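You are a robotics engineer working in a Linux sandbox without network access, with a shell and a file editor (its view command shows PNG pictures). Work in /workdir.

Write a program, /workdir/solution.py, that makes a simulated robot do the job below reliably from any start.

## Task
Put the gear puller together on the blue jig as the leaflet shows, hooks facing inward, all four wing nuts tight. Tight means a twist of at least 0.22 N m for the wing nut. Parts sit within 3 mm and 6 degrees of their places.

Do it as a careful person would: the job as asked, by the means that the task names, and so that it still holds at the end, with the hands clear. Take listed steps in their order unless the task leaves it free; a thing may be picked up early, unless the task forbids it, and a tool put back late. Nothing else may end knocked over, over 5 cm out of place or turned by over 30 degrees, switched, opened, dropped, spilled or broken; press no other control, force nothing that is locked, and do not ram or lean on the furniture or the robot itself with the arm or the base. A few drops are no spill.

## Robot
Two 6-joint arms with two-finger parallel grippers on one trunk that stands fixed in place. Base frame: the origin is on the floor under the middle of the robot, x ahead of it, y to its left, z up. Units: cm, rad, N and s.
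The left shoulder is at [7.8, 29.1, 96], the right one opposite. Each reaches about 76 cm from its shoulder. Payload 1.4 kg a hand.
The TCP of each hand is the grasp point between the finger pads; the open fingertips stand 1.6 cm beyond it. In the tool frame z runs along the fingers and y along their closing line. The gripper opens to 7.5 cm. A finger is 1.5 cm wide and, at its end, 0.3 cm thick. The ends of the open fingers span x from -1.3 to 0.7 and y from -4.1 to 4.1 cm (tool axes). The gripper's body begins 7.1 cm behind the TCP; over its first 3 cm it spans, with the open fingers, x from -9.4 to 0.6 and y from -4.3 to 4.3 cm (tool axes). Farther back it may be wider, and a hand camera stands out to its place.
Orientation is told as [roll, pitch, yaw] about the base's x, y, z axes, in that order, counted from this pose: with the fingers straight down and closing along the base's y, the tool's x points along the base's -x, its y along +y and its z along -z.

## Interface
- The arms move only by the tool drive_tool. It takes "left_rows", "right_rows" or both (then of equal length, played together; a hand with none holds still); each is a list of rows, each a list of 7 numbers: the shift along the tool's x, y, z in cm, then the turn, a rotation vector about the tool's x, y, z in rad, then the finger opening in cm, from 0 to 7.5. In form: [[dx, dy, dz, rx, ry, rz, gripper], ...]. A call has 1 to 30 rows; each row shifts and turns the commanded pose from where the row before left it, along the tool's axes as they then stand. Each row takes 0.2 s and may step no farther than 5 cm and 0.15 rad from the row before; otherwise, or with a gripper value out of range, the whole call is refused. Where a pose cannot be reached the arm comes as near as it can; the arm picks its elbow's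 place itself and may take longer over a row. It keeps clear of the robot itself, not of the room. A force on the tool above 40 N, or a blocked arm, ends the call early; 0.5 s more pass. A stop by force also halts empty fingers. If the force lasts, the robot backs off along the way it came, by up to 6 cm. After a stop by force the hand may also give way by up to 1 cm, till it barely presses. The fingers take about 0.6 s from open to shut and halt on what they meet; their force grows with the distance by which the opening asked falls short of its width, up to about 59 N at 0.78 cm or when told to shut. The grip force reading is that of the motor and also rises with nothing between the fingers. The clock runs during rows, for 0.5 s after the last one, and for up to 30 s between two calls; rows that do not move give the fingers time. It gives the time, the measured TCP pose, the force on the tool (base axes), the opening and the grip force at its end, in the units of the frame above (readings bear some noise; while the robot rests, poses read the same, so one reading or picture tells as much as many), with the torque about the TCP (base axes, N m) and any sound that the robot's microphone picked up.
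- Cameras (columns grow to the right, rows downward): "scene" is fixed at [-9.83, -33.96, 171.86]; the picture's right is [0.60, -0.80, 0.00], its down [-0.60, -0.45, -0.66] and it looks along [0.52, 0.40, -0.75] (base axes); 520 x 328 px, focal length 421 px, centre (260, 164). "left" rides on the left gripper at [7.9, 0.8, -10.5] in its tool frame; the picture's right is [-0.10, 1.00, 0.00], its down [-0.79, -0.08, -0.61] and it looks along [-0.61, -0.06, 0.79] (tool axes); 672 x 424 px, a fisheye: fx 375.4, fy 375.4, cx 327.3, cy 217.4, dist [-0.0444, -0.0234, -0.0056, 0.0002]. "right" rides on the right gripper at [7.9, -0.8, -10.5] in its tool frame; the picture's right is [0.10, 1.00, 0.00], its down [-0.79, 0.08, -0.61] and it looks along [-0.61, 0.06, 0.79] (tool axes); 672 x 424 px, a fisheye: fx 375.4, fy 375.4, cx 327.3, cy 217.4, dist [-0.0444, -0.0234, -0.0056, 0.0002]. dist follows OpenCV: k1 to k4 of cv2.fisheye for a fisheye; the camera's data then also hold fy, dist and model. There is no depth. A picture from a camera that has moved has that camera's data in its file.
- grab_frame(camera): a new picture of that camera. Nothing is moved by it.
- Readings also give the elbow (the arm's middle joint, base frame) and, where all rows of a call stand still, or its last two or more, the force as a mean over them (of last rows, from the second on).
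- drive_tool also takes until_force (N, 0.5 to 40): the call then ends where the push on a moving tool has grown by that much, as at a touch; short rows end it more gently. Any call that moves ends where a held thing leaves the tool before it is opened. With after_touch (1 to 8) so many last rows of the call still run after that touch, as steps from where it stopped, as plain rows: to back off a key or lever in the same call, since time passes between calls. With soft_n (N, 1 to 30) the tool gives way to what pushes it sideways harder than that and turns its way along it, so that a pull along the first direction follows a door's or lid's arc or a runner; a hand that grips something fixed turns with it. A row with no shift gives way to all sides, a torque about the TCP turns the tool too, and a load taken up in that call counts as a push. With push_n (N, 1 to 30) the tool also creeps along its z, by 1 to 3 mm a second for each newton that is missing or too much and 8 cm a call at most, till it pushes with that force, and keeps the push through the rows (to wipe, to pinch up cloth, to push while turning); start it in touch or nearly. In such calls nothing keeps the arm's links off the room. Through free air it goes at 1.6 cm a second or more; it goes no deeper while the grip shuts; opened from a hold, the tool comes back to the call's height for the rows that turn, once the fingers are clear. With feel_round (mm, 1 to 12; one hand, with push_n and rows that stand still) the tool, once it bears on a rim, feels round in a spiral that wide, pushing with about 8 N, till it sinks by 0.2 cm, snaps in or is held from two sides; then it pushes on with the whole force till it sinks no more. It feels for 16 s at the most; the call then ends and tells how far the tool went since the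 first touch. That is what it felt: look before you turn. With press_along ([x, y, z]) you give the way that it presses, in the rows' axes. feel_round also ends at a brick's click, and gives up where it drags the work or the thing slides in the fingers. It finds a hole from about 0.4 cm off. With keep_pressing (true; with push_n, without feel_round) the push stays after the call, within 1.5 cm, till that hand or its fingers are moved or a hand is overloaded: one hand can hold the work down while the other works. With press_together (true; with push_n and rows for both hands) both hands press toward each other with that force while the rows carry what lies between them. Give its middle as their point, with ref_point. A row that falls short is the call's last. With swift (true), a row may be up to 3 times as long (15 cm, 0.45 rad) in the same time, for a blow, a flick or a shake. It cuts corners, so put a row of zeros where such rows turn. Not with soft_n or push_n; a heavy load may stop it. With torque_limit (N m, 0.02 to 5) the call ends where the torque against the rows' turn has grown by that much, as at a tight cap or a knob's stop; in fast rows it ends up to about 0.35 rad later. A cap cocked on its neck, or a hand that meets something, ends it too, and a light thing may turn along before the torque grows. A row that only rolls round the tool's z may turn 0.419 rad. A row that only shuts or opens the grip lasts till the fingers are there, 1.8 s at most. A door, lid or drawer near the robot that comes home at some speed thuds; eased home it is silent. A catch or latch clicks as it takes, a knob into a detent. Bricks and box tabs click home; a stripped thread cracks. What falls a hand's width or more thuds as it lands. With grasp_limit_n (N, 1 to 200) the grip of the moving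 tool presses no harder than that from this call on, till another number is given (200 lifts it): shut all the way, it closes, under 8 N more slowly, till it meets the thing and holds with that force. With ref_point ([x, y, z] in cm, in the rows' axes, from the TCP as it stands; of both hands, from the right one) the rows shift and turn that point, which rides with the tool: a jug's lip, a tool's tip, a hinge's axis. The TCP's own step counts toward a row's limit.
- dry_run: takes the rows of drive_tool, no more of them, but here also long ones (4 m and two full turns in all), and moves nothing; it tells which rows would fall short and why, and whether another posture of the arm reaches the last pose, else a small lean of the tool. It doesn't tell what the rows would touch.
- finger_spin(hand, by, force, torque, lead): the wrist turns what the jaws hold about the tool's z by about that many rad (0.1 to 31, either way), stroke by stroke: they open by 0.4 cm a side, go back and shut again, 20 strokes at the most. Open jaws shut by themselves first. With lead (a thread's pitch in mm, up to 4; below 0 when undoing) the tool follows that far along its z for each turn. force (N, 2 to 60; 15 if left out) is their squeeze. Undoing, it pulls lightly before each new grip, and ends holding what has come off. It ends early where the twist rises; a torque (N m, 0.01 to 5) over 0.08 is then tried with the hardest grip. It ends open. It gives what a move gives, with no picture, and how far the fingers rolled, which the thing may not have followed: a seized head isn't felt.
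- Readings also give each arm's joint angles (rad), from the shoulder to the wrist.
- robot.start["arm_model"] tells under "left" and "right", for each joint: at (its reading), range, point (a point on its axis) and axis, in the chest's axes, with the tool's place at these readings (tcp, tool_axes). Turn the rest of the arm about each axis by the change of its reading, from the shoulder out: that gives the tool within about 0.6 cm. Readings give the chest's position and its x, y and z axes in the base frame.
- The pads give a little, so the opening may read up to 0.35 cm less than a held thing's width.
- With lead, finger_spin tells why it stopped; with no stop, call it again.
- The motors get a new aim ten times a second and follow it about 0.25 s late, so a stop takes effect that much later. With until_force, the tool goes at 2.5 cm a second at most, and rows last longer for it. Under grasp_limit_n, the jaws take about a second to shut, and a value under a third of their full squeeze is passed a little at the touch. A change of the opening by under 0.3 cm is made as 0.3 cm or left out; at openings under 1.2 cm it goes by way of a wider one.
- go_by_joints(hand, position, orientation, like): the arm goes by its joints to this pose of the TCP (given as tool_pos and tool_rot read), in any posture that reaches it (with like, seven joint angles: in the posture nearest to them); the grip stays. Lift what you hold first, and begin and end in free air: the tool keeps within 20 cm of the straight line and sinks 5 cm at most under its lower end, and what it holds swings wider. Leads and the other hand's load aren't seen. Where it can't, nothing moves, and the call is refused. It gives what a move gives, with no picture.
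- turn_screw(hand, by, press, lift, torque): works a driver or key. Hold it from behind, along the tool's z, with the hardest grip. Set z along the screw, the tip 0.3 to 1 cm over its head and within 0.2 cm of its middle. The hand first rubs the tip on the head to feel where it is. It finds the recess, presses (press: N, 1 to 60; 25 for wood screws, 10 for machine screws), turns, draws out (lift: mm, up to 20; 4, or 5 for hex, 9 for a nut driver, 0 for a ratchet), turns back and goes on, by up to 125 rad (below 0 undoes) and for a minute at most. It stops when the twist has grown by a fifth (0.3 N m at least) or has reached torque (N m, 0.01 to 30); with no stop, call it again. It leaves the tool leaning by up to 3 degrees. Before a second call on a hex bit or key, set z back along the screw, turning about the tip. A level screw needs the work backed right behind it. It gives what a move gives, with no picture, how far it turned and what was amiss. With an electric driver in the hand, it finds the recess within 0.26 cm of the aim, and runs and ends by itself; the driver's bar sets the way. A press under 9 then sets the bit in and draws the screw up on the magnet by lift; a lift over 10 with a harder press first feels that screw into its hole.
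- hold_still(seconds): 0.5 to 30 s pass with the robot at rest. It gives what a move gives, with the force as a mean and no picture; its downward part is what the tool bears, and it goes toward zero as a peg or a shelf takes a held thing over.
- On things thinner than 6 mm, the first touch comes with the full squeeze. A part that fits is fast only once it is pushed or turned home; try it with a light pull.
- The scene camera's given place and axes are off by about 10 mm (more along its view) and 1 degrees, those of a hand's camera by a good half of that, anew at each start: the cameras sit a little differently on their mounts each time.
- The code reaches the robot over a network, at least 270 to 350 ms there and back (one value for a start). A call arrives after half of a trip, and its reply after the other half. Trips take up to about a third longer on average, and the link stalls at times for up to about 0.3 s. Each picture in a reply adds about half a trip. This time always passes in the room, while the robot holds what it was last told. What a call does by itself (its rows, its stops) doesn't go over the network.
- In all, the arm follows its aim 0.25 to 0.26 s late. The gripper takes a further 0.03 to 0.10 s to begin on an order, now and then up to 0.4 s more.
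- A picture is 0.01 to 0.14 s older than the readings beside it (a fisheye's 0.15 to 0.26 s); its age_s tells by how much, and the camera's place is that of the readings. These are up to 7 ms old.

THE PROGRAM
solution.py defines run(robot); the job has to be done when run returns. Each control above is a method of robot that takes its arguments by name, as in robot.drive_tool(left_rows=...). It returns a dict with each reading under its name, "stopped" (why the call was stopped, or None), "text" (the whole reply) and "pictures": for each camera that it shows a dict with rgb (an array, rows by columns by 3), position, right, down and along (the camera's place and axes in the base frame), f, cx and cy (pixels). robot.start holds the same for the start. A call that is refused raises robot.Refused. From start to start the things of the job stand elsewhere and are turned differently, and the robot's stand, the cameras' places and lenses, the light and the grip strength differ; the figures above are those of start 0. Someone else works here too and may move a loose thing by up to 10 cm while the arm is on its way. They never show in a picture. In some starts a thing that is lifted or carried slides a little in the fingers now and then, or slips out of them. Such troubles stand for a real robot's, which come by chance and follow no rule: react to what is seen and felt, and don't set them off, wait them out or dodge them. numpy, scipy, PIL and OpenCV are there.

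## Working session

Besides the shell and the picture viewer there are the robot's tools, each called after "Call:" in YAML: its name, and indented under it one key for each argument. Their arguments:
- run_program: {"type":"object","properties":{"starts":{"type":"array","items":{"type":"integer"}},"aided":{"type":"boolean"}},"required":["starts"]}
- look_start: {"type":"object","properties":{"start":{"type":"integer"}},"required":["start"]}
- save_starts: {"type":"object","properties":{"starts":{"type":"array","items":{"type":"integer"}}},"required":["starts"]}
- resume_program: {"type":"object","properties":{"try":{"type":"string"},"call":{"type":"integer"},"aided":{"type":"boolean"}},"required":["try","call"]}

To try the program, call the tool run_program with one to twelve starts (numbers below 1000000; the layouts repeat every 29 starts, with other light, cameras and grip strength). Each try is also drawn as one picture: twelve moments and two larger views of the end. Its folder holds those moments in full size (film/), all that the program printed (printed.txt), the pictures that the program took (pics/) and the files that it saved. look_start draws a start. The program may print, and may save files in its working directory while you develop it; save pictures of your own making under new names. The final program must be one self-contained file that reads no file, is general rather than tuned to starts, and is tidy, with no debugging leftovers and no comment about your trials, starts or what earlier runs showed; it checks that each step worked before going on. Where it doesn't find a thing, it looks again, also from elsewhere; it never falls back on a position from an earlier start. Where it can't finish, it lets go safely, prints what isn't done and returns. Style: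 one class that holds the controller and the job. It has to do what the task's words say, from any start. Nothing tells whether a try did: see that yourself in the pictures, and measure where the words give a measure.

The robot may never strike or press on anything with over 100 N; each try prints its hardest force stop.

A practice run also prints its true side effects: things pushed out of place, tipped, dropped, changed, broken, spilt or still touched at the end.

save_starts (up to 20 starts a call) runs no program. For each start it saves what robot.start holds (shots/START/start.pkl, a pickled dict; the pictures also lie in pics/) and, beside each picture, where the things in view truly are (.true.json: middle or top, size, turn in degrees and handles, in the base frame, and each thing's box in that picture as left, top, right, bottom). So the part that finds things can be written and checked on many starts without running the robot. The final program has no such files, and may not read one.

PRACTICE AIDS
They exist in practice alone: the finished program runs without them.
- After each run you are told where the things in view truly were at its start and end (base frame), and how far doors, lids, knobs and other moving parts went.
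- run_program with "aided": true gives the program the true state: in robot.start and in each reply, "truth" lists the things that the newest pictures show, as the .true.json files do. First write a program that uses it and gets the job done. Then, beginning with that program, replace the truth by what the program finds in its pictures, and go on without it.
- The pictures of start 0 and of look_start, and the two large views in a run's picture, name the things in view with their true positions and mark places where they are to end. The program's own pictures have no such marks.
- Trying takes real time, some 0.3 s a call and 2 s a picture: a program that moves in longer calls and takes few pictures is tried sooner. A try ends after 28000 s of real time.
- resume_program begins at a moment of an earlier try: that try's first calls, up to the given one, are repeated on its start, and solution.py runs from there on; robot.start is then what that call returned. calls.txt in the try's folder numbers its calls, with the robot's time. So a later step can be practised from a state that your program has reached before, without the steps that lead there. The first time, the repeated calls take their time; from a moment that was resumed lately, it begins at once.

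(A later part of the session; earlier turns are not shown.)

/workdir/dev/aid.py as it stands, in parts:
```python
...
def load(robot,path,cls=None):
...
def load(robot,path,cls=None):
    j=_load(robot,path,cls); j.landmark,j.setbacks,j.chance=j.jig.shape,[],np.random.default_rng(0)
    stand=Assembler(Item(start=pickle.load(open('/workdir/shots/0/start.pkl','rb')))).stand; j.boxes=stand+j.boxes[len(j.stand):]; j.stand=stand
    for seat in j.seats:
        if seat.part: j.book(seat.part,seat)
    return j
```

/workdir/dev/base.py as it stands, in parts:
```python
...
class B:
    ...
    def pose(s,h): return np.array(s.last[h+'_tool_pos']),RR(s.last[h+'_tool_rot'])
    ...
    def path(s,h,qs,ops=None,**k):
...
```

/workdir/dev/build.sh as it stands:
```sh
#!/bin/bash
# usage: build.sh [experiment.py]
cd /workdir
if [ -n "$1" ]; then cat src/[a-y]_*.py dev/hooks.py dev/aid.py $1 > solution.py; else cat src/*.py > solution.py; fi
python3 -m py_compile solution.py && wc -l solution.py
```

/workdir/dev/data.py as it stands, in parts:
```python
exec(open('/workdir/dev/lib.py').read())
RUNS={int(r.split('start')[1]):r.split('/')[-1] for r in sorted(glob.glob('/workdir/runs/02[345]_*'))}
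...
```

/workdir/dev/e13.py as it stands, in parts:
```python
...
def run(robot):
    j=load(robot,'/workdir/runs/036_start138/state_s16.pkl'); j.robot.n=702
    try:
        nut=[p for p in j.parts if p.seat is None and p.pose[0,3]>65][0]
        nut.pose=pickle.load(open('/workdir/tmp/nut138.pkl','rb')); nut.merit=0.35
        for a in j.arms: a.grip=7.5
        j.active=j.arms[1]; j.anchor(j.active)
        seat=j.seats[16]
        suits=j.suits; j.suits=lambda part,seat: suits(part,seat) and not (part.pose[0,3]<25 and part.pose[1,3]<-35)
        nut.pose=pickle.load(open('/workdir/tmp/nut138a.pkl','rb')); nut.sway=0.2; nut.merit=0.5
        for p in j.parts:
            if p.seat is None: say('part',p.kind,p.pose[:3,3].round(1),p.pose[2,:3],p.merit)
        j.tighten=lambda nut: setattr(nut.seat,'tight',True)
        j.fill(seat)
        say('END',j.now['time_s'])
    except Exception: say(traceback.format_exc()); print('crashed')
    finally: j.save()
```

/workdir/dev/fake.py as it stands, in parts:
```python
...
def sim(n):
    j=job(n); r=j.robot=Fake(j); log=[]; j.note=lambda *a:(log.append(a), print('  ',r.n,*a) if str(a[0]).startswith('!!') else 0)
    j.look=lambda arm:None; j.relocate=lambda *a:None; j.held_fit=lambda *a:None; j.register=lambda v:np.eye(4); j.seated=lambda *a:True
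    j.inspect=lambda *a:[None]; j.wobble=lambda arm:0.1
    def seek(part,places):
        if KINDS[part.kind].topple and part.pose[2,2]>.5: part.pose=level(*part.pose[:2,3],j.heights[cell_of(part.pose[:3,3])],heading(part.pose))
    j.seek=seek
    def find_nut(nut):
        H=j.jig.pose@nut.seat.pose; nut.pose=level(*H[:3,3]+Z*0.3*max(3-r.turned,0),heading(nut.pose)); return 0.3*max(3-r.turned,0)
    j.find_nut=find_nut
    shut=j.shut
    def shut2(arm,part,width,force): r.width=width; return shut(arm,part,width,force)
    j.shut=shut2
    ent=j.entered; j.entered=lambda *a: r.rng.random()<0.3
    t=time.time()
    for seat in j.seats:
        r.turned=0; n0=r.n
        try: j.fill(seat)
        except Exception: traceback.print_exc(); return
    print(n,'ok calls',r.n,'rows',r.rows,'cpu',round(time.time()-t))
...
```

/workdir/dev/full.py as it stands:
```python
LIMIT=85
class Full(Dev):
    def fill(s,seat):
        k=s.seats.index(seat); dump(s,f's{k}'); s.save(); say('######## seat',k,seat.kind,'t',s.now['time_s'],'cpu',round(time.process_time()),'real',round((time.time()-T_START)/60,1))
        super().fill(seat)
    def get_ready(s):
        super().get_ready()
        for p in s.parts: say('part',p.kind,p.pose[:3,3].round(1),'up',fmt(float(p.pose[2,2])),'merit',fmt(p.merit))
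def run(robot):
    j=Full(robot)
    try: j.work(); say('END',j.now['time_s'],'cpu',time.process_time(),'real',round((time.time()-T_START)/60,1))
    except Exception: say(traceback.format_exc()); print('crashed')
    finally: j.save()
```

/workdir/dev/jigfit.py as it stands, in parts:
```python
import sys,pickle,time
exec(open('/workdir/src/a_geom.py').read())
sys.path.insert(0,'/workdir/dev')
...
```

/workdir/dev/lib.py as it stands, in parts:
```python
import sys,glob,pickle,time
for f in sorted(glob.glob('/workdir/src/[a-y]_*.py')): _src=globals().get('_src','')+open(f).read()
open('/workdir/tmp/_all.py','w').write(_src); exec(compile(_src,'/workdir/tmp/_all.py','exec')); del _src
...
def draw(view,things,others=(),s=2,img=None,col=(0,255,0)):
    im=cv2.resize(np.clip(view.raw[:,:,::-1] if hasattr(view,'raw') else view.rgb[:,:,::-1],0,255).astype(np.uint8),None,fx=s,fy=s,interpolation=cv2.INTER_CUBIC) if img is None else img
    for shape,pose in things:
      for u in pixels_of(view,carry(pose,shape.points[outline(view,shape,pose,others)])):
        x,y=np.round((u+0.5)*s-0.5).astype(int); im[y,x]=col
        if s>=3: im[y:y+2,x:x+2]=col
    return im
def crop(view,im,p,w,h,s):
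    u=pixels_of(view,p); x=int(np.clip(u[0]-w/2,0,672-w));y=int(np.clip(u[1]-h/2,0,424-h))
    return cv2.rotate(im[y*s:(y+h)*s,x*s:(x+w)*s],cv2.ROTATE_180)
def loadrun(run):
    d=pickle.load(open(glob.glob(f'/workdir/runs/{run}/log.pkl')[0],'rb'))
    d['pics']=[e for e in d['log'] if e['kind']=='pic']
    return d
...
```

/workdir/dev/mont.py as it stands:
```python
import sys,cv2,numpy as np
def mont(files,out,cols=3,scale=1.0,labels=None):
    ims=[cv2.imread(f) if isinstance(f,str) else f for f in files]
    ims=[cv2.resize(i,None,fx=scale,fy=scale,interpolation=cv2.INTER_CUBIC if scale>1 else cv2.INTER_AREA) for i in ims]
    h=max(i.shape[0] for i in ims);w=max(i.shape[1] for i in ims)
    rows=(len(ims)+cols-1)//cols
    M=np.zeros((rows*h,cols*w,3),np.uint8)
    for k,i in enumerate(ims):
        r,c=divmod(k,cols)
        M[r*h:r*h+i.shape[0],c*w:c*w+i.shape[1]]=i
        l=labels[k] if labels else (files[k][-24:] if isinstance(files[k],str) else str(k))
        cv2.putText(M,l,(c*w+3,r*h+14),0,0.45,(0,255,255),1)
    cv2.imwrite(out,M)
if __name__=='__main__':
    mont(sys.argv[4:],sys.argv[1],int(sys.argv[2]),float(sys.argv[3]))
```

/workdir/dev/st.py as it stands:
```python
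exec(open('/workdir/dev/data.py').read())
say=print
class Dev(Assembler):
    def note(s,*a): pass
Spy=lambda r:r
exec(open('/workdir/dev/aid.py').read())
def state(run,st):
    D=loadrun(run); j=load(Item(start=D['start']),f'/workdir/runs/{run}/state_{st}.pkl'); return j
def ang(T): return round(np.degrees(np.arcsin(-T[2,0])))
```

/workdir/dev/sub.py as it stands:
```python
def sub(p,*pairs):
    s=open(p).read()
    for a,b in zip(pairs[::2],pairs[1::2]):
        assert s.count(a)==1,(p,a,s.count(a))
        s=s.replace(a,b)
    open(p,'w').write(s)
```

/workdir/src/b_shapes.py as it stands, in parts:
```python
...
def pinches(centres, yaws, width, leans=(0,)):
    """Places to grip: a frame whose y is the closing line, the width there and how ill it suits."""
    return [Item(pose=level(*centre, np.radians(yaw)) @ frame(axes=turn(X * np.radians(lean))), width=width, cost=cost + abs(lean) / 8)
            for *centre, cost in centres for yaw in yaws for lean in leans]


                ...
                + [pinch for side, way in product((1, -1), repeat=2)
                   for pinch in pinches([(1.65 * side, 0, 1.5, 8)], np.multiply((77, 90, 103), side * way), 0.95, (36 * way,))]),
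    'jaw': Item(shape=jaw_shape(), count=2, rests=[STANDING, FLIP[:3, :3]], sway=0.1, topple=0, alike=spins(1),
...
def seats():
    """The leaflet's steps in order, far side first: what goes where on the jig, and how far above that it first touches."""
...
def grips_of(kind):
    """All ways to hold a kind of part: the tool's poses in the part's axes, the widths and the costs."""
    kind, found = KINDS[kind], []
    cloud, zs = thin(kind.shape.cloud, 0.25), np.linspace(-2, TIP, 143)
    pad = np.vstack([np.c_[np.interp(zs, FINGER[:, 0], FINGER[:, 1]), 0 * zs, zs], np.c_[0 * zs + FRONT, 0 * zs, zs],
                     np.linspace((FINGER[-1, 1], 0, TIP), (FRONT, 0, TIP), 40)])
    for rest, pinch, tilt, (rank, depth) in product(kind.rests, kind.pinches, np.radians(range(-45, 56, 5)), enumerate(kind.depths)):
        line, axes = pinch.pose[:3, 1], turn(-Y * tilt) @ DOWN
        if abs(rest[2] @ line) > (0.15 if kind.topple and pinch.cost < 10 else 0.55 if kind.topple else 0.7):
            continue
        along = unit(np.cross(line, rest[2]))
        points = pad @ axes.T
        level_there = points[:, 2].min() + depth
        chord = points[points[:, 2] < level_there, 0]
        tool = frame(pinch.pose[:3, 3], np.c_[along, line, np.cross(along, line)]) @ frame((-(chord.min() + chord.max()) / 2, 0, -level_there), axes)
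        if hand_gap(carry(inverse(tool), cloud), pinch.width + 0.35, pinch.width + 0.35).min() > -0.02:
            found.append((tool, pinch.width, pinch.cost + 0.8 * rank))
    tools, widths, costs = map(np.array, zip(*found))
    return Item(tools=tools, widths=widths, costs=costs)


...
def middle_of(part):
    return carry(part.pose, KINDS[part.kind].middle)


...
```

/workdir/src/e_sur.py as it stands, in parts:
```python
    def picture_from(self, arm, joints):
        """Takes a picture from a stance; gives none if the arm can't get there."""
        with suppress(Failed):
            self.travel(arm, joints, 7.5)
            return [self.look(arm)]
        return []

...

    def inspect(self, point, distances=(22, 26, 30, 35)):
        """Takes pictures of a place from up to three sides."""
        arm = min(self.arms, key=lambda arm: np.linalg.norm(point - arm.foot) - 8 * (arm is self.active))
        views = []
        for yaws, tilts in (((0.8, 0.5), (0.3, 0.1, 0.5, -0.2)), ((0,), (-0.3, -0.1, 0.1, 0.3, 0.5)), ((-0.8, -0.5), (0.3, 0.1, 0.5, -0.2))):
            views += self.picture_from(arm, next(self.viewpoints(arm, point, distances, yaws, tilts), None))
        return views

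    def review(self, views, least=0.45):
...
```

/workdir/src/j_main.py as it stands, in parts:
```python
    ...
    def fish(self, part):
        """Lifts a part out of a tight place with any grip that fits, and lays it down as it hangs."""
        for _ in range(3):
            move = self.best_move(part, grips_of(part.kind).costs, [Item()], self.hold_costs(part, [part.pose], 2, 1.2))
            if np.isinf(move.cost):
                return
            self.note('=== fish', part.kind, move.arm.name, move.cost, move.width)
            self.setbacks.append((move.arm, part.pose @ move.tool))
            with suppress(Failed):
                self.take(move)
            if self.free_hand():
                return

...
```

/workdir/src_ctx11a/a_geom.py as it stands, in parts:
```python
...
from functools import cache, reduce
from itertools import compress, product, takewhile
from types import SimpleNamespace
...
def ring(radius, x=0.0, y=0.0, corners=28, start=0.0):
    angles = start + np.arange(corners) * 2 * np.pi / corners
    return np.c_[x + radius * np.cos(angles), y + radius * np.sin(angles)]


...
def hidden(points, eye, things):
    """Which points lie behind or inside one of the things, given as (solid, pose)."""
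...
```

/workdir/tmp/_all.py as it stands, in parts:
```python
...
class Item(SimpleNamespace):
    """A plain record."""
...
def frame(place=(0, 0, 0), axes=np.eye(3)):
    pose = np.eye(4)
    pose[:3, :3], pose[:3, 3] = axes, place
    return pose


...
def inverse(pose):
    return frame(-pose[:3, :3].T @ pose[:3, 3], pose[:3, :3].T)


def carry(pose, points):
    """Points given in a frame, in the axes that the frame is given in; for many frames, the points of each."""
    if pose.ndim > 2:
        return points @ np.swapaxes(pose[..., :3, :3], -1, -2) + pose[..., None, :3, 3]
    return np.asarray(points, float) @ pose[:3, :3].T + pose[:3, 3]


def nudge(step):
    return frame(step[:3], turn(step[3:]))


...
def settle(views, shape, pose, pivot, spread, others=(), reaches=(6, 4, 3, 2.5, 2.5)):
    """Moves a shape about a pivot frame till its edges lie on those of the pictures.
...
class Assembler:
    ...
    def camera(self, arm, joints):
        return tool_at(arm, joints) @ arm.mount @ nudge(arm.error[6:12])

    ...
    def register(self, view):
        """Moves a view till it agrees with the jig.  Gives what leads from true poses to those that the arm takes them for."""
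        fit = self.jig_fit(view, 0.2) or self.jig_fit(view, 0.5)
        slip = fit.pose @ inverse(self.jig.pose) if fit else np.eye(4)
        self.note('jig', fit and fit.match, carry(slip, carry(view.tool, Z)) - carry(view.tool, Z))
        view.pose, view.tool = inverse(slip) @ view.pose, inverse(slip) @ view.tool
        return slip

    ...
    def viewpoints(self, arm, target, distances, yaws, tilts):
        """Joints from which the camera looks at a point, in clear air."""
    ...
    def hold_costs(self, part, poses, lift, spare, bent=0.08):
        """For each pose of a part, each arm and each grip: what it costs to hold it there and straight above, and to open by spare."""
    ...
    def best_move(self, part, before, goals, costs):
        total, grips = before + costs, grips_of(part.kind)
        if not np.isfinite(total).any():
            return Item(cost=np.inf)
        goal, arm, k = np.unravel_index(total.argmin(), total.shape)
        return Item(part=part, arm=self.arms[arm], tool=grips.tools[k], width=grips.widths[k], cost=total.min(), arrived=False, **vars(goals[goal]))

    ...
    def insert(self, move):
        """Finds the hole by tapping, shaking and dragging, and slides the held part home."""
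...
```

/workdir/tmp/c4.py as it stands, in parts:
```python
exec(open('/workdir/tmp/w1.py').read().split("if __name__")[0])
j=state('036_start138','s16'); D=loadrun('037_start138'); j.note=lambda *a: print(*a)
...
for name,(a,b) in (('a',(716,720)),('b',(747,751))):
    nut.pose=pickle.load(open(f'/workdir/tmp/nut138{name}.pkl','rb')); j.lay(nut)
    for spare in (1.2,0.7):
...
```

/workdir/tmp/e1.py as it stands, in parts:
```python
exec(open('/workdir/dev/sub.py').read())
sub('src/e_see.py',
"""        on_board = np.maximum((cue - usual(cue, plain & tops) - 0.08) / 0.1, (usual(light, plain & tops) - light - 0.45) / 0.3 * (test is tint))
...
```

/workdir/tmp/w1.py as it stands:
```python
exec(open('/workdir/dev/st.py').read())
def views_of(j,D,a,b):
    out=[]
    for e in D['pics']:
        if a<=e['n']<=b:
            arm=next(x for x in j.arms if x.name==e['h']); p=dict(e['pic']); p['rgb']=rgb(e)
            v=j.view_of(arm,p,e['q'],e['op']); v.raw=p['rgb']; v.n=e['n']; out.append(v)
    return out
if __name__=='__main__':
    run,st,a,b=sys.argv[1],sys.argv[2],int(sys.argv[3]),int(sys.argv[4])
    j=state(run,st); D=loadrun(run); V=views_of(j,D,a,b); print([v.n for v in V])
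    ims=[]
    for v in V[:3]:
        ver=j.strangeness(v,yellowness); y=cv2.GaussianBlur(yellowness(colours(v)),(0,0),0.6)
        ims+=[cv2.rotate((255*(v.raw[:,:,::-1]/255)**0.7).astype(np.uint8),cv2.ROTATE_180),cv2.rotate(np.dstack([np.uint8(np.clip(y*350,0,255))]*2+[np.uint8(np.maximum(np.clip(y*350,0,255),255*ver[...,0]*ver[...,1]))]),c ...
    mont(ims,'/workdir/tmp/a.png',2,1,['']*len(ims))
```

```bash
cd /workdir; cat > tmp/c6.py <<'E'
exec(open('/workdir/tmp/w1.py').read().split("if __name__")[0])
j=state('036_start138','s16'); D=loadrun('039_start138'); j.note=lambda *a: print(*a)
nut=[p for p in j.parts if p.seat is None and p.pose[0,3]>65][0]
G=grips_of('nut'); ims=[]
for name,(a,b) in (('',(703,709)),('a',(710,715)),('b',(716,721)),('',(828,833)),('',(1050,1055)),('b',(1056,1061))):
    nut.pose=pickle.load(open(f'/workdir/tmp/nut138{name}.pkl','rb'))
    views=views_of(j,D,a,b); t=time.time()
    for v in views: j.register(v)
    match,others=0,j.others(views[0],nut)
    for size in np.linspace(0.8,0.1,120):
        pivot=frame(middle_of(nut))
        start=pivot@nudge(j.chance.normal(0,size,6)*np.repeat([0.5,1],3))@inverse(pivot)@nut.pose
        fit=settle(views,nut.shape,start,pivot,np.full(6,0.3),others,(5,4,3,2.5,2.5))
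        if fit.match>match: nut.pose,match=fit.pose,fit.match
    print(name,len(views),round(match,2),nut.pose[:3,3].round(2),nut.pose[2,:3].round(2),'low',carry(nut.pose,nut.shape.cloud)[:,2].min().round(2),round(time.time()-t,1))
    c=j.hold_costs(nut,[nut.pose],2,1.2)[0]
    print('   ',[(int(a),float(G.widths[k]),float(round(c[a,k],1))) for a,k in np.argwhere(np.isfinite(c))][:12])
    for v in views[:2]:
        im=draw(v,[(nut.shape,nut.pose)],j.others(v,nut),s=3); ims.append(crop(v,im,middle_of(nut),130,110,3))
mont(ims,'/workdir/tmp/a.png',4,1,['']*len(ims))
E
python3 tmp/c6.py | grep -v '^jig'
```

```text
 3 0.96 [44.61  2.31 74.52] [-0.78  0.6   0.18] low 73.01 2.5
    []
a 3 0.91 [43.8  1.9 76.1] [-0.05  0.82 -0.57] low 74.64 2.7
    []
b 3 0.71 [46.79  1.5  74.46] [-0.6  -0.8  -0.03] low 72.98 2.8
    []
 3 0.95 [45.75  0.45 74.58] [ 0.2   0.92 -0.33] low 73.34 2.8
    []
 3 0.94 [45.23  0.76 75.09] [-0.42 -0.91  0.02] low 74.06 1.9
    []
b 3 0.92 [44.24  1.94 73.94] [-0.36  0.68  0.64] low 73.23 2.5
    []
```

View /workdir/tmp/a.png

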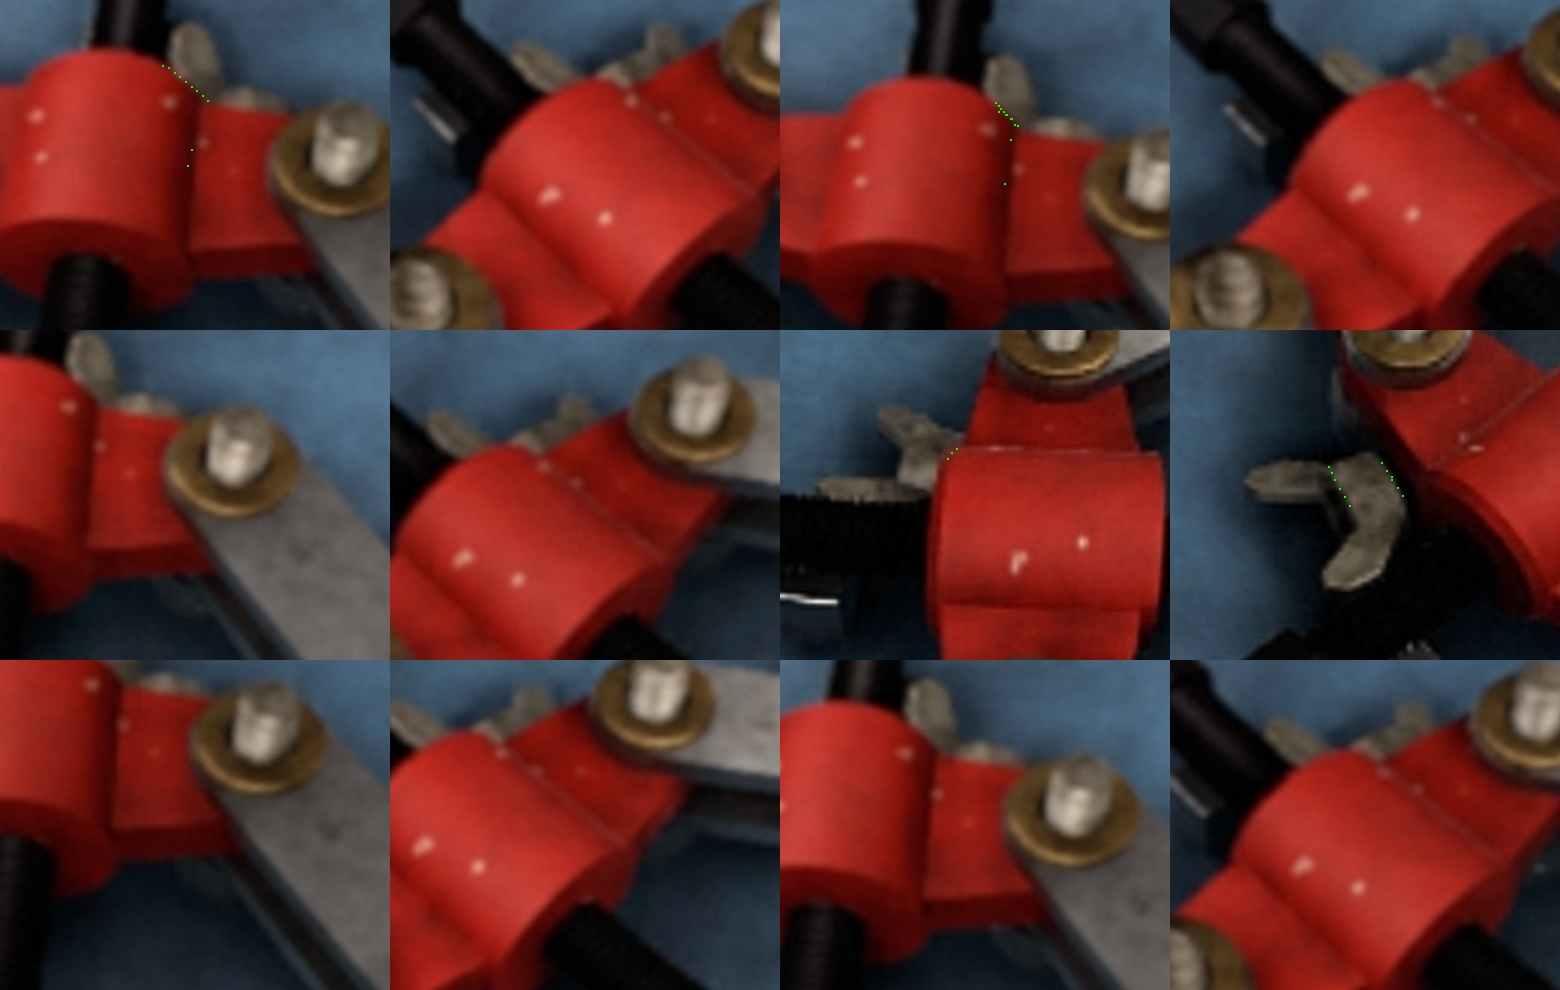

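```bash
cd /workdir; python3 - <<'E'
import sys; sys.path.insert(0,'dev')
from sub import sub
sub('src/e_sur.py' if 'def inspect' in open('src/e_sur.py').read() else 'src/e_see.py',
'''        """Takes pictures of a place from up to three sides."""
        arm = min(self.arms, key=lambda arm: np.linalg.norm(point - arm.foot) - 8 * (arm is self.active))
        views = []
        for yaws, tilts in (((0.8, 0.5), (0.3, 0.1, 0.5, -0.2)), ((0,), (-0.3, -0.1, 0.1, 0.3, 0.5)), ((-0.8, -0.5), (0.3, 0.1, 0.5, -0.2))):
            views += self.picture_from(arm, next(self.viewpoints(arm, point, distances, yaws, tilts), None))
        return views
''',
'''        """Takes pictures of a place from up to three sides, with the arm that sees it best."""
        sides = (((0.8, 0.5), (0.3, 0.1, 0.5, -0.2)), ((0,), (-0.3, -0.1, 0.1, 0.3, 0.5)), ((-0.8, -0.5), (0.3, 0.1, 0.5, -0.2)))
        around, mounted = point + np.c_[ring(1, corners=12), np.zeros(12)], [(part.shape, part.pose) for part in self.parts if part.seat]
        options = []
        for arm in self.arms:
            stances = [joints for side in sides for joints in islice(self.viewpoints(arm, point, distances, *side), 1)]
            shown = sum(1.2 - hidden(around, self.camera(arm, joints)[:3, 3], mounted).mean() for joints in stances)
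            options.append((np.linalg.norm(point - arm.foot) - 8 * (arm is self.active) - 15 * shown, arm, stances))
        _, arm, stances = min(options, key=lambda option: option[0])
        return [view for joints in stances for view in self.picture_from(arm, joints)]
''')
sub('src/a_geom.py','import compress, product','import compress, islice, product')
E
cat > tmp/c7.py <<'E'
exec(open('/workdir/tmp/w1.py').read().split("if __name__")[0])
j=state('036_start138','s16'); j.active=j.arms[1]
j.picture_from=lambda arm,joints:[arm.name]
for p in [(45.2,2.3,76),(45.2,2.3,75),(38,2.3,76),(44,-8,75.5),(30,-30,75),(69,-44,74.5),(20,-40,74.5),(30,40,75),(70,10,75)]+[(j.jig.pose@s.pose)[:3,3] for s in j.seats[11:]]:
    t=time.time(); print(np.round(p,1),j.inspect(np.array(p,float)),round(time.time()-t,2))
E
python3 tmp/c7.py
```

```text
[45.2  2.3 76. ] ['left', 'left', 'left'] 0.01
[45.2  2.3 75. ] ['left', 'left', 'left'] 0.01
[38.   2.3 76. ] ['left', 'left', 'left'] 0.01
[44.  -8.  75.5] ['right', 'right', 'right'] 0.01
[ 30 -30  75] ['right', 'right', 'right'] 0.02
[ 69.  -44.   74.5] ['right', 'right', 'right'] 0.02
[ 20.  -40.   74.5] ['right', 'right', 'right'] 0.02
[30 40 75] ['left', 'left', 'left'] 0.01
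[70 10 75] ['left'] 0.02
[50.  -6.4 78.4] ['right', 'right', 'right'] 0.02
[46.5 -0.4 78.4] ['right', 'right', 'right'] 0.01
[38.5 -0.1 78.4] ['right', 'right', 'right'] 0.01
[34.5 -5.9 78.4] ['right', 'right', 'right'] 0.01
[50.  -6.4 78.6] ['right', 'right', 'right'] 0.01
[46.5 -0.4 78.6] ['right', 'right', 'right'] 0.01
[38.5 -0.1 78.6] ['right', 'right', 'right'] 0.01
[34.5 -5.9 78.6] ['right', 'right', 'right'] 0.01
```

```bash
cd /workdir; python3 - <<'E'
import sys; sys.path.insert(0,'dev')
from sub import sub
sub('src/b_shapes.py',
"""        if abs(rest[2] @ line) > (0.15 if kind.topple and pinch.cost < 10 else 0.55 if kind.topple else 0.7):
            continue
""",
"""        last_resort = pinch.cost > 10
        if abs(rest[2] @ line) > (0.15 + 0.4 * last_resort if kind.topple else 0.7):
            continue
""")
E
cat dev/plansim.py; ls tmp/det*.pkl | wc -l
```

```text
exec(open('/workdir/dev/data.py').read())
import os
FULL=os.environ.get('FULL')
def sim(s):
    j=job(s); t=time.time(); out=[]
    pass
    for seat in j.seats:
        for n in range(7):
            try: m=j.next_move(seat)
            except Failed as e:
                out.append(f'FAIL[{seat.kind}{seat.pose[0,3]:.0f}]')
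                for p in j.parts:
                    if j.suits(p,seat):
                        g=grips_of(p.kind); T=p.pose@g.tools; st=np.array([j.strain(a,T) for a in j.arms]); hc=j.hold_costs(p,[p.pose],2,1.2)
                        out.append(f"<{p.pose[:3,3].round(1)} up{p.pose[2,2]:.2f} yaw{np.degrees(heading(p.pose)):.0f} reach{np.isfinite(st).sum(1)} ok{np.isfinite(hc).sum((0,2))} seat{np.isfinite(j.seat_goals(p,seat)[1]).sum((0,2))}>")
                p=next((p for p in j.parts if j.suits(p,seat)),None)
                if p: p.seat=seat; p.pose=j.jig.pose@seat.pose
                seat.part=p or 1; break
            T=m.pose@m.tool; p=m.part
            tag=f"{p.kind[0]}{'' if m.seat else '~'}{m.arm.name[0].upper()}{np.degrees(np.arcsin(-T[2,0])):.0f}"+(f"/{np.degrees(np.arcsin(T[2,1])):.0f}" if abs(T[2,1])>.1 else '')+('H' if m.width==.7 else 'T' if m.width>4 else '')+('^' if p.pose[2,2]<.5 and p.kind!='jaw' else '')+(f"({m.cost:.0f})" if m.cost>5 else '')
            out.append(tag); p.pose=m.pose
            if KINDS[p.kind].topple and p.pose[2,2]>.5: p.pose=level(*p.pose[:2,3],j.heights[cell_of(p.pose[:3,3])],heading(p.pose)) if not m.seat else p.pose
            if m.seat: p.seat=seat; seat.part=p; break
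        else: out.append('LOOP')
    print(s,j.jig.pose[:2,3].round(0),f'{time.time()-t:.0f}s',' '.join(o for o in out if FULL or '(' in o or '<' in o or 'FAIL' in o or '~' in o),flush=True)
if __name__=='__main__':
    t=time.time(); print({k:len(grips_of(k).costs) for k in KINDS},time.time()-t)
    for s in sys.argv[1:]: sim(int(s))
27
```

```bash
cd /workdir; sed -i "s/('H' if m.width==.7 else/('W' if m.width==.95 else 'H' if m.width==.7 else/" dev/plansim.py; ls tmp/det*.pkl; (python3 dev/plansim.py 3 13 19 8 9 > tmp/p1.txt 2>&1 &  python3 dev/plansim.py 23 27 22 10 25 > tmp/p2.txt 2>&1; wait); cat tmp/p1.txt tmp/p2.txt | cut -c1-400
```

```text
tmp/det0.pkl
tmp/det1.pkl
tmp/det10.pkl
tmp/det11.pkl
tmp/det12.pkl
tmp/det13.pkl
tmp/det14.pkl
tmp/det15.pkl
tmp/det16.pkl
tmp/det17.pkl
tmp/det18.pkl
tmp/det19.pkl
tmp/det2.pkl
tmp/det20.pkl
tmp/det21.pkl
tmp/det23.pkl
tmp/det25.pkl
tmp/det26.pkl
tmp/det27.pkl
tmp/det28.pkl
tmp/det3.pkl
tmp/det4.pkl
tmp/det5.pkl
tmp/det6.pkl
tmp/det7.pkl
tmp/det8.pkl
tmp/det9.pkl
{'bolt': 2244, 'link': 252, 'washer': 1512, 'nut': 753, 'jaw': 2084, 'yoke': 2764} 1.8819351196289062
3 [48.  8.] 35s l~R20(5) l~R20(6) wL30(6) w~R5(7) n~R-33T^(14)
13 [41.  1.] 44s y~R20(6) b~R53^(10) l~R5(6) l~R5(6) n~L-10(6) n~R-20/-33W^(24) FAIL[nut-4] <[ 33.9 -14.9  75.3] up-0.53 yaw-174 reach[ 90 183] ok[0 0] seat[3190 2061]> FAIL[nut-8]
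19 [41. 30.] 24s lL35(6) nL40(5) n~R-33T^(15) n~R5
8 [56. 15.] 39s y~L20(6) b~R30 b~L-38^(10) l~R35(8) j~L50(35) jL45(18) l~R35(9) lR45(5) wL30(9) w~R5(8) w~R5(7) w~R5(7) nL45(6) n~R5
9 [51. -5.] 17s y~R29/-40(13) l~R15(7) j~L5(13) jR45(9) l~R15(7)
{'bolt': 2244, 'link': 252, 'washer': 1512, 'nut': 753, 'jaw': 2084, 'yoke': 2764} 1.8615350723266602
23 [42. 20.] 35s n~L-30(6) n~R5 n~R25 nL-25(7)
27 [48. 16.] 33s l~R20(5) l~R20(6) w~R5(7) n~R5 n~R-33T^(14) nR40(5)
Traceback (most recent call last):
  File "/workdir/dev/plansim.py", line 28, in <module>
    for s in sys.argv[1:]: sim(int(s))
                           ~~~^^^^^^^^
  File "/workdir/dev/plansim.py", line 5, in sim
    j=job(s); t=time.time(); out=[]
  File "<string>", line 15, in job
KeyError: 22
```

```bash
cd /workdir; grep -h -E '=== move nut|!!' runs/0*_start{42,71,100}/log.txt | cut -c1-150 | tail -40; sed "s#/workdir/src/#/workdir/src_ctx11a/#; s#_all.py#_all_old.py#g" dev/lib.py > tmp/lib_old.py; sed "s#/workdir/dev/lib.py#/workdir/tmp/lib_old.py#" dev/data.py > tmp/data_old.py; sed "s#/workdir/dev/data.py#/workdir/tmp/data_old.py#" dev/plansim.py > tmp/plansim_old.py; (python3 tmp/plansim_old.py 13 & FULL=1 python3 dev/plansim.py 13; wait)
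```

```text
799 !! trouble the arm was stopped
871 === move nut nut left True 2.75 [22.4, -10.0, 74.0] -0.00 1.88 1730.00
!! 877 drive_tool None ["row 1 (row 1: the arm would meet the robot's body; short by 0.8 cm and 0.017 rad)"]
878 !! trouble the arm was stopped
888 === move nut nut left True 3.55 [22.4, -10.0, 74.0] -0.00 1.88 1782.80
!! 900 drive_tool None ["row 1 (row 1: the arm would meet the robot's body; short by 0.8 cm and 0.017 rad)"]
901 !! trouble the arm was stopped
967 === move nut nut left True 3.85 [22.4, -10.1, 74.0] -0.00 1.88 1953.80
!! 976 drive_tool None ["row 1 (row 1: the arm would meet the robot's body; short by 0.4 cm and 0.017 rad)"]
977 !! trouble the arm was stopped
1055 === move nut nut left True 4.65 [22.5, -10.0, 74.0] -0.00 1.88 2187.60
!! 1063 drive_tool None ["row 1 (row 1: the arm would meet the robot's body; short by 0.7 cm and 0.035 rad)"]
1064 !! trouble the arm was stopped
1142 === move nut nut left True 5.06 [22.4, -10.0, 74.0] -0.00 1.88 2411.10
!! 1152 drive_tool None ["row 1 (row 1: the arm would meet the robot's body; short by 0.6 cm and 0.017 rad)"]
1153 !! trouble the arm was stopped
1163 === move nut nut left True 5.81 [22.4, -10.0, 74.0] -0.00 1.88 2472.10
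!! 1173 drive_tool None ["row 1 (row 1: the arm would meet the robot's body; short by 0.8 cm and 0.017 rad)"]
1174 !! trouble the arm was stopped
1240 === move nut nut right False 5.37 [22.4, -10.0, 74.0] -10.00 1.88 2642.70
1265 === move nut nut left True 2.26 [24.3, 1.0, 74.0] 0.00 1.88 2709.10
!! 1391 drive_tool stopped in row 13 (left hand): the torque grew by the amount asked; the commanded pose is now the measured one []
1398 === move nut nut right False 18.37 [49.5, -15.6, 75.3] 5.00 4.28 3044.80
1426 === move nut nut left False 13.40 [36.7, -23.4, 76.2] 45.00 4.28 3096.60
1454 === move nut nut left True 0.17 [37.1, 42.8, 74.9] 5.00 1.88 3151.80
1571 !! trouble no way was found to bring a nut to its place
1623 === move nut nut right False 10.12 [23.5, -19.8, 74.8] 15.62 1.88 3530.60
!! 1631 drive_tool None ["row 1 (row 1: the arm would meet the robot's body; short by 0.6 cm and 0.017 rad)"]
1632 !! trouble the arm was stopped
1709 !! trouble no way was found to bring a nut to its place
1761 === move nut nut right True 14.62 [23.6, -19.7, 74.7] 5.88 1.88 3848.30
594 === move nut nut right True 2.21 [63.1, -37.4, 74.0] 30.00 1.88 1074.60
!! 761 drive_tool stopped in row 3 (right hand): the torque grew by the amount asked; the commanded pose is now the measured one []
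767 === move nut nut left True 5.98 [22.5, -10.0, 74.0] -10.00 1.88 1455.40
!! 897 drive_tool stopped in row 23 (left hand): the torque grew by the amount asked; the commanded pose is now the measured one []
904 === move nut nut right False 17.80 [49.5, -15.7, 75.3] 5.00 4.28 1770.90
931 === move nut nut left False 13.52 [24.1, 5.1, 75.3] 45.00 4.28 1826.60
952 === move nut nut left True 0.60 [33.0, 36.9, 74.9] -5.00 1.88 1874.20
1063 === move nut nut right True 14.87 [23.6, -19.7, 74.7] 5.48 1.88 2158.60
!! 1181 drive_tool stopped in row 28 (right hand): the torque grew by the amount asked; the commanded pose is now the measured one []
{'bolt': 2244, 'link': 252, 'washer': 1512, 'nut': 604, 'jaw': 2084, 'yoke': 2764} 1.8512213230133057
13 [41.  1.] 48s y~R20(6) b~R53^(10) l~R5(6) l~R5(6) n~L-10(6) n~R5T^(18) n~R48T^(14) FAIL[nut-4] <[ 33.9 -14.9  75.3] up-0.53 yaw-174 reach[20 64] ok[0 0] seat[3190 2061]> FAIL[nut-8]
{'bolt': 2244, 'link': 252, 'washer': 1512, 'nut': 753, 'jaw': 2084, 'yoke': 2764} 1.9160230159759521
13 [41.  1.] 48s y~R20(6) bR20 bR20 bR10 b~R53^(10) bR30 l~R5(6) lL10 lR5 yR20 jL25 jL15 l~R5(6) lL10 lR15 wR20 wR25 wR10 wR-5 n~L-10(6) nL25 n~R-20/-33W^(24) nR30 FAIL[nut-4] <[ 33.9 -14.9  75.3] up-0.53 yaw-174 reach[ 90 183] ok[0 0] seat[3190 2061]> FAIL[nut-8]
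```

```bash
cd /workdir; python3 - <<'E'
import sys; sys.path.insert(0,'dev')
from sub import sub
sub('src/b_shapes.py',
"""        last_resort = pinch.cost > 10
        if abs(rest[2] @ line) > (0.15 + 0.4 * last_resort if kind.topple else 0.7):
""","""        if abs(rest[2] @ line) > (0.15 if kind.topple and pinch.cost < LAST_RESORT else 0.7):
""",
"pinches([(1.65 * side, 0, 1.5, 8)]","pinches([(1.65 * side, 0, 1.5, LAST_RESORT)]")
sub('src/j_main.py',"self.best_move(part, grips_of(part.kind).costs, [Item()]","self.best_move(part, grips_of(part.kind).costs.clip(0, 12), [Item()]")
E
grep -n "^DETOUR" src/*.py; sed -i "s/^DETOUR = 3.0 .*/&\nLAST_RESORT = np.inf    # the cost of a grip that serves only to get a part out of a tight place/" src/*.py; grep -n "LAST_RESORT" src/*.py; python3 dev/plansim.py 13 & 
cat > tmp/c8.py <<'E'
exec(open('/workdir/tmp/w1.py').read().split("if __name__")[0])
j=state('036_start138','s16'); j.note=lambda *a: print(*a)
nut=[p for p in j.parts if p.seat is None and p.pose[0,3]>65][0]
j.take=lambda m: print((m.part.pose@m.tool).round(2)); j.free_hand=lambda:False
for name in 'ab':
    nut.pose=pickle.load(open(f'/workdir/tmp/nut138{name}.pkl','rb')); j.fish(nut)
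E
python3 tmp/c8.py; wait
```

```text
src/b_shapes.py:11:DETOUR = 3.0            # what it costs to put a part down on the way, in the units that plans are weighed in
src/b_shapes.py:12:LAST_RESORT = np.inf    # the cost of a grip that serves only to get a part out of a tight place
src/b_shapes.py:117:                   for pinch in pinches([(1.65 * side, 0, 1.5, LAST_RESORT)], np.multiply((77, 90, 103), side * way), 0.95, (36 * way,))]),
src/b_shapes.py:184:        if abs(rest[2] @ line) > (0.15 if kind.topple and pinch.cost < LAST_RESORT else 0.7):
=== fish nut left 16.260160256012274 0.95
[[-0.76 -0.64  0.12 46.89]
 [-0.62  0.76  0.21  2.51]
 [-0.22  0.09 -0.97 76.79]
 [ 0.    0.    0.    1.  ]]
=== fish nut right 16.996094514248977 0.95
[[-0.76 -0.64  0.12 46.89]
 [-0.62  0.76  0.21  2.51]
 [-0.22  0.09 -0.97 76.79]
 [ 0.    0.    0.    1.  ]]
=== fish nut left 18.760160256012274 0.95
[[-0.76 -0.64  0.12 46.89]
 [-0.62  0.76  0.21  2.51]
 [-0.22  0.09 -0.97 76.79]
 [ 0.    0.    0.    1.  ]]
=== fish nut left 12.161236971966304 0.95
[[-0.83 -0.55  0.09 47.33]
 [-0.56  0.82 -0.13  2.79]
 [ 0.   -0.16 -0.99 76.73]
 [ 0.    0.    0.    1.  ]]
=== fish nut left 14.661236971966304 0.95
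[[-0.83 -0.55  0.09 47.33]
 [-0.56  0.82 -0.13  2.79]
 [ 0.   -0.16 -0.99 76.73]
 [ 0.    0.    0.    1.  ]]
=== fish nut left 17.161236971966304 0.95
[[-0.83 -0.55  0.09 47.33]
 [-0.56  0.82 -0.13  2.79]
 [ 0.   -0.16 -0.99 76.73]
 [ 0.    0.    0.    1.  ]]
{'bolt': 2244, 'link': 252, 'washer': 1512, 'nut': 1257, 'jaw': 2084, 'yoke': 2764} 2.0415725708007812
13 [41.  1.] 54s y~R20(6) b~R53^(10) l~R5(6) l~R5(6) n~L-10(6) n~R5T^(18) n~R48T^(14) FAIL[nut-4] <[ 33.9 -14.9  75.3] up-0.53 yaw-174 reach[ 90 183] ok[0 0] seat[3190 2061]> FAIL[nut-8]
```

```bash
cd /workdir; for r in runs/03[56]_*; do echo "$r: $(grep -E '!! trouble' $r/log.txt | sed 's/.*trouble //' | sort | uniq -c | tr -s ' ' | tr '\n' ';') $(grep END $r/log.txt | cut -c1-12)"; done; sed -i 's/j.inspect=lambda \*a:\[None\]; /j.inspect=lambda *a:[None]; miss=j.miss; j.miss=lambda arm,goal: np.maximum(miss(arm,goal),(-9,-9,0.3,-9,-9,-9)) if arm.held.kind=="nut" else miss(arm,goal); /' dev/fake.py; python3 dev/fake.py 1 | tail -5; dev/build.sh dev/full.py; rm -rf src_ctx12a; cp -r src src_ctx12a
```

```text
runs/035_start100:  END 2476.3 c
runs/035_start101:  1 a nut is not on its bolt; 1 the arm was stopped; 4 the fingers did not get round a nut; END 2797.2 c
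runs/035_start103:  5 the fingers did not get round a nut; END 2382.6 c
runs/035_start88:  1 a jaw is not where it was; 3 no jaw is at hand; END 803.5 cp
runs/035_start89:  1 a nut was missed; 2 the fingers did not get round a nut; END 2519.9 c
runs/035_start90:  1 a nut was missed; 2 a washer is not on its seat; 1 the arm was stopped; END 2531.2 c
runs/035_start92:  1 a nut sits wrongly in the fingers; 2 the fingers did not get round a nut; END 2409.7 c
runs/035_start93:  1 the arm was stopped; END 2469.6 c
runs/035_start94:  1 a nut is not where it was; 1 a washer slipped; 9 a washer was missed; 1 a washer would not go into its place; 1 the fingers did not get round a nut; END 2828.3 c
runs/035_start95:  1 a jaw slipped; 1 a washer is not where it was; 1 a yoke slipped; 1 the fingers did not get round a yoke; END 2812.2 c
runs/035_start98:  END 2234.2 c
runs/035_start99:  1 a jaw slipped; 1 the fingers did not get round a jaw; END 2300.0 c
runs/036_start117:  1 a link was missed; 1 a nut was missed; END 2657.0 c
runs/036_start120:  END 2449.1 c
runs/036_start133:  1 a jaw is not on its seat; 1 a nut is not where it was; END 2039.3 c
runs/036_start136:  1 a nut is not where it was; END 2572.2 c
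runs/036_start137:  1 a bolt is not where it was; 2 a nut is not where it was; END 2465.6 c
runs/036_start138:  1 a nut is not on its bolt; 3 no way was found to bring a nut to its place; END 2422.7 c
runs/036_start139:  1 a bolt is not on its seat; 2 no way was found to bring a nut to its place; END 2468.2 c
runs/036_start140:  2 a nut is not on its bolt; 1 a nut was missed; END 2671.9 c
runs/036_start141:  1 a bolt slipped; 1 a link slipped; 1 a washer is not on its seat; END 2710.6 c
runs/036_start142:  1 a nut is not where it was; END 2550.9 c
runs/036_start143:  2 a link slipped; END 2520.8 c
runs/036_start144:  1 a washer is not on its seat; END 2486.6 c
   1442 !! trouble the fingers did not get round a nut
   1451 !! trouble the fingers did not get round a nut
   1458 !! trouble the fingers did not get round a nut
   1555 !! trouble a nut would not take to its thread
   1658 !! trouble a nut would not take to its thread
2267 solution.py
Traceback (most recent call last):
  File "/workdir/dev/fake.py", line 47, in sim
    try: j.fill(seat)
         ~~~~~~^^^^^^
  File "/workdir/tmp/_all.py", line 2166, in fill
    raise Failed(f'a {seat.kind} could not be put in its place')
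Failed: a nut could not be put in its place
```

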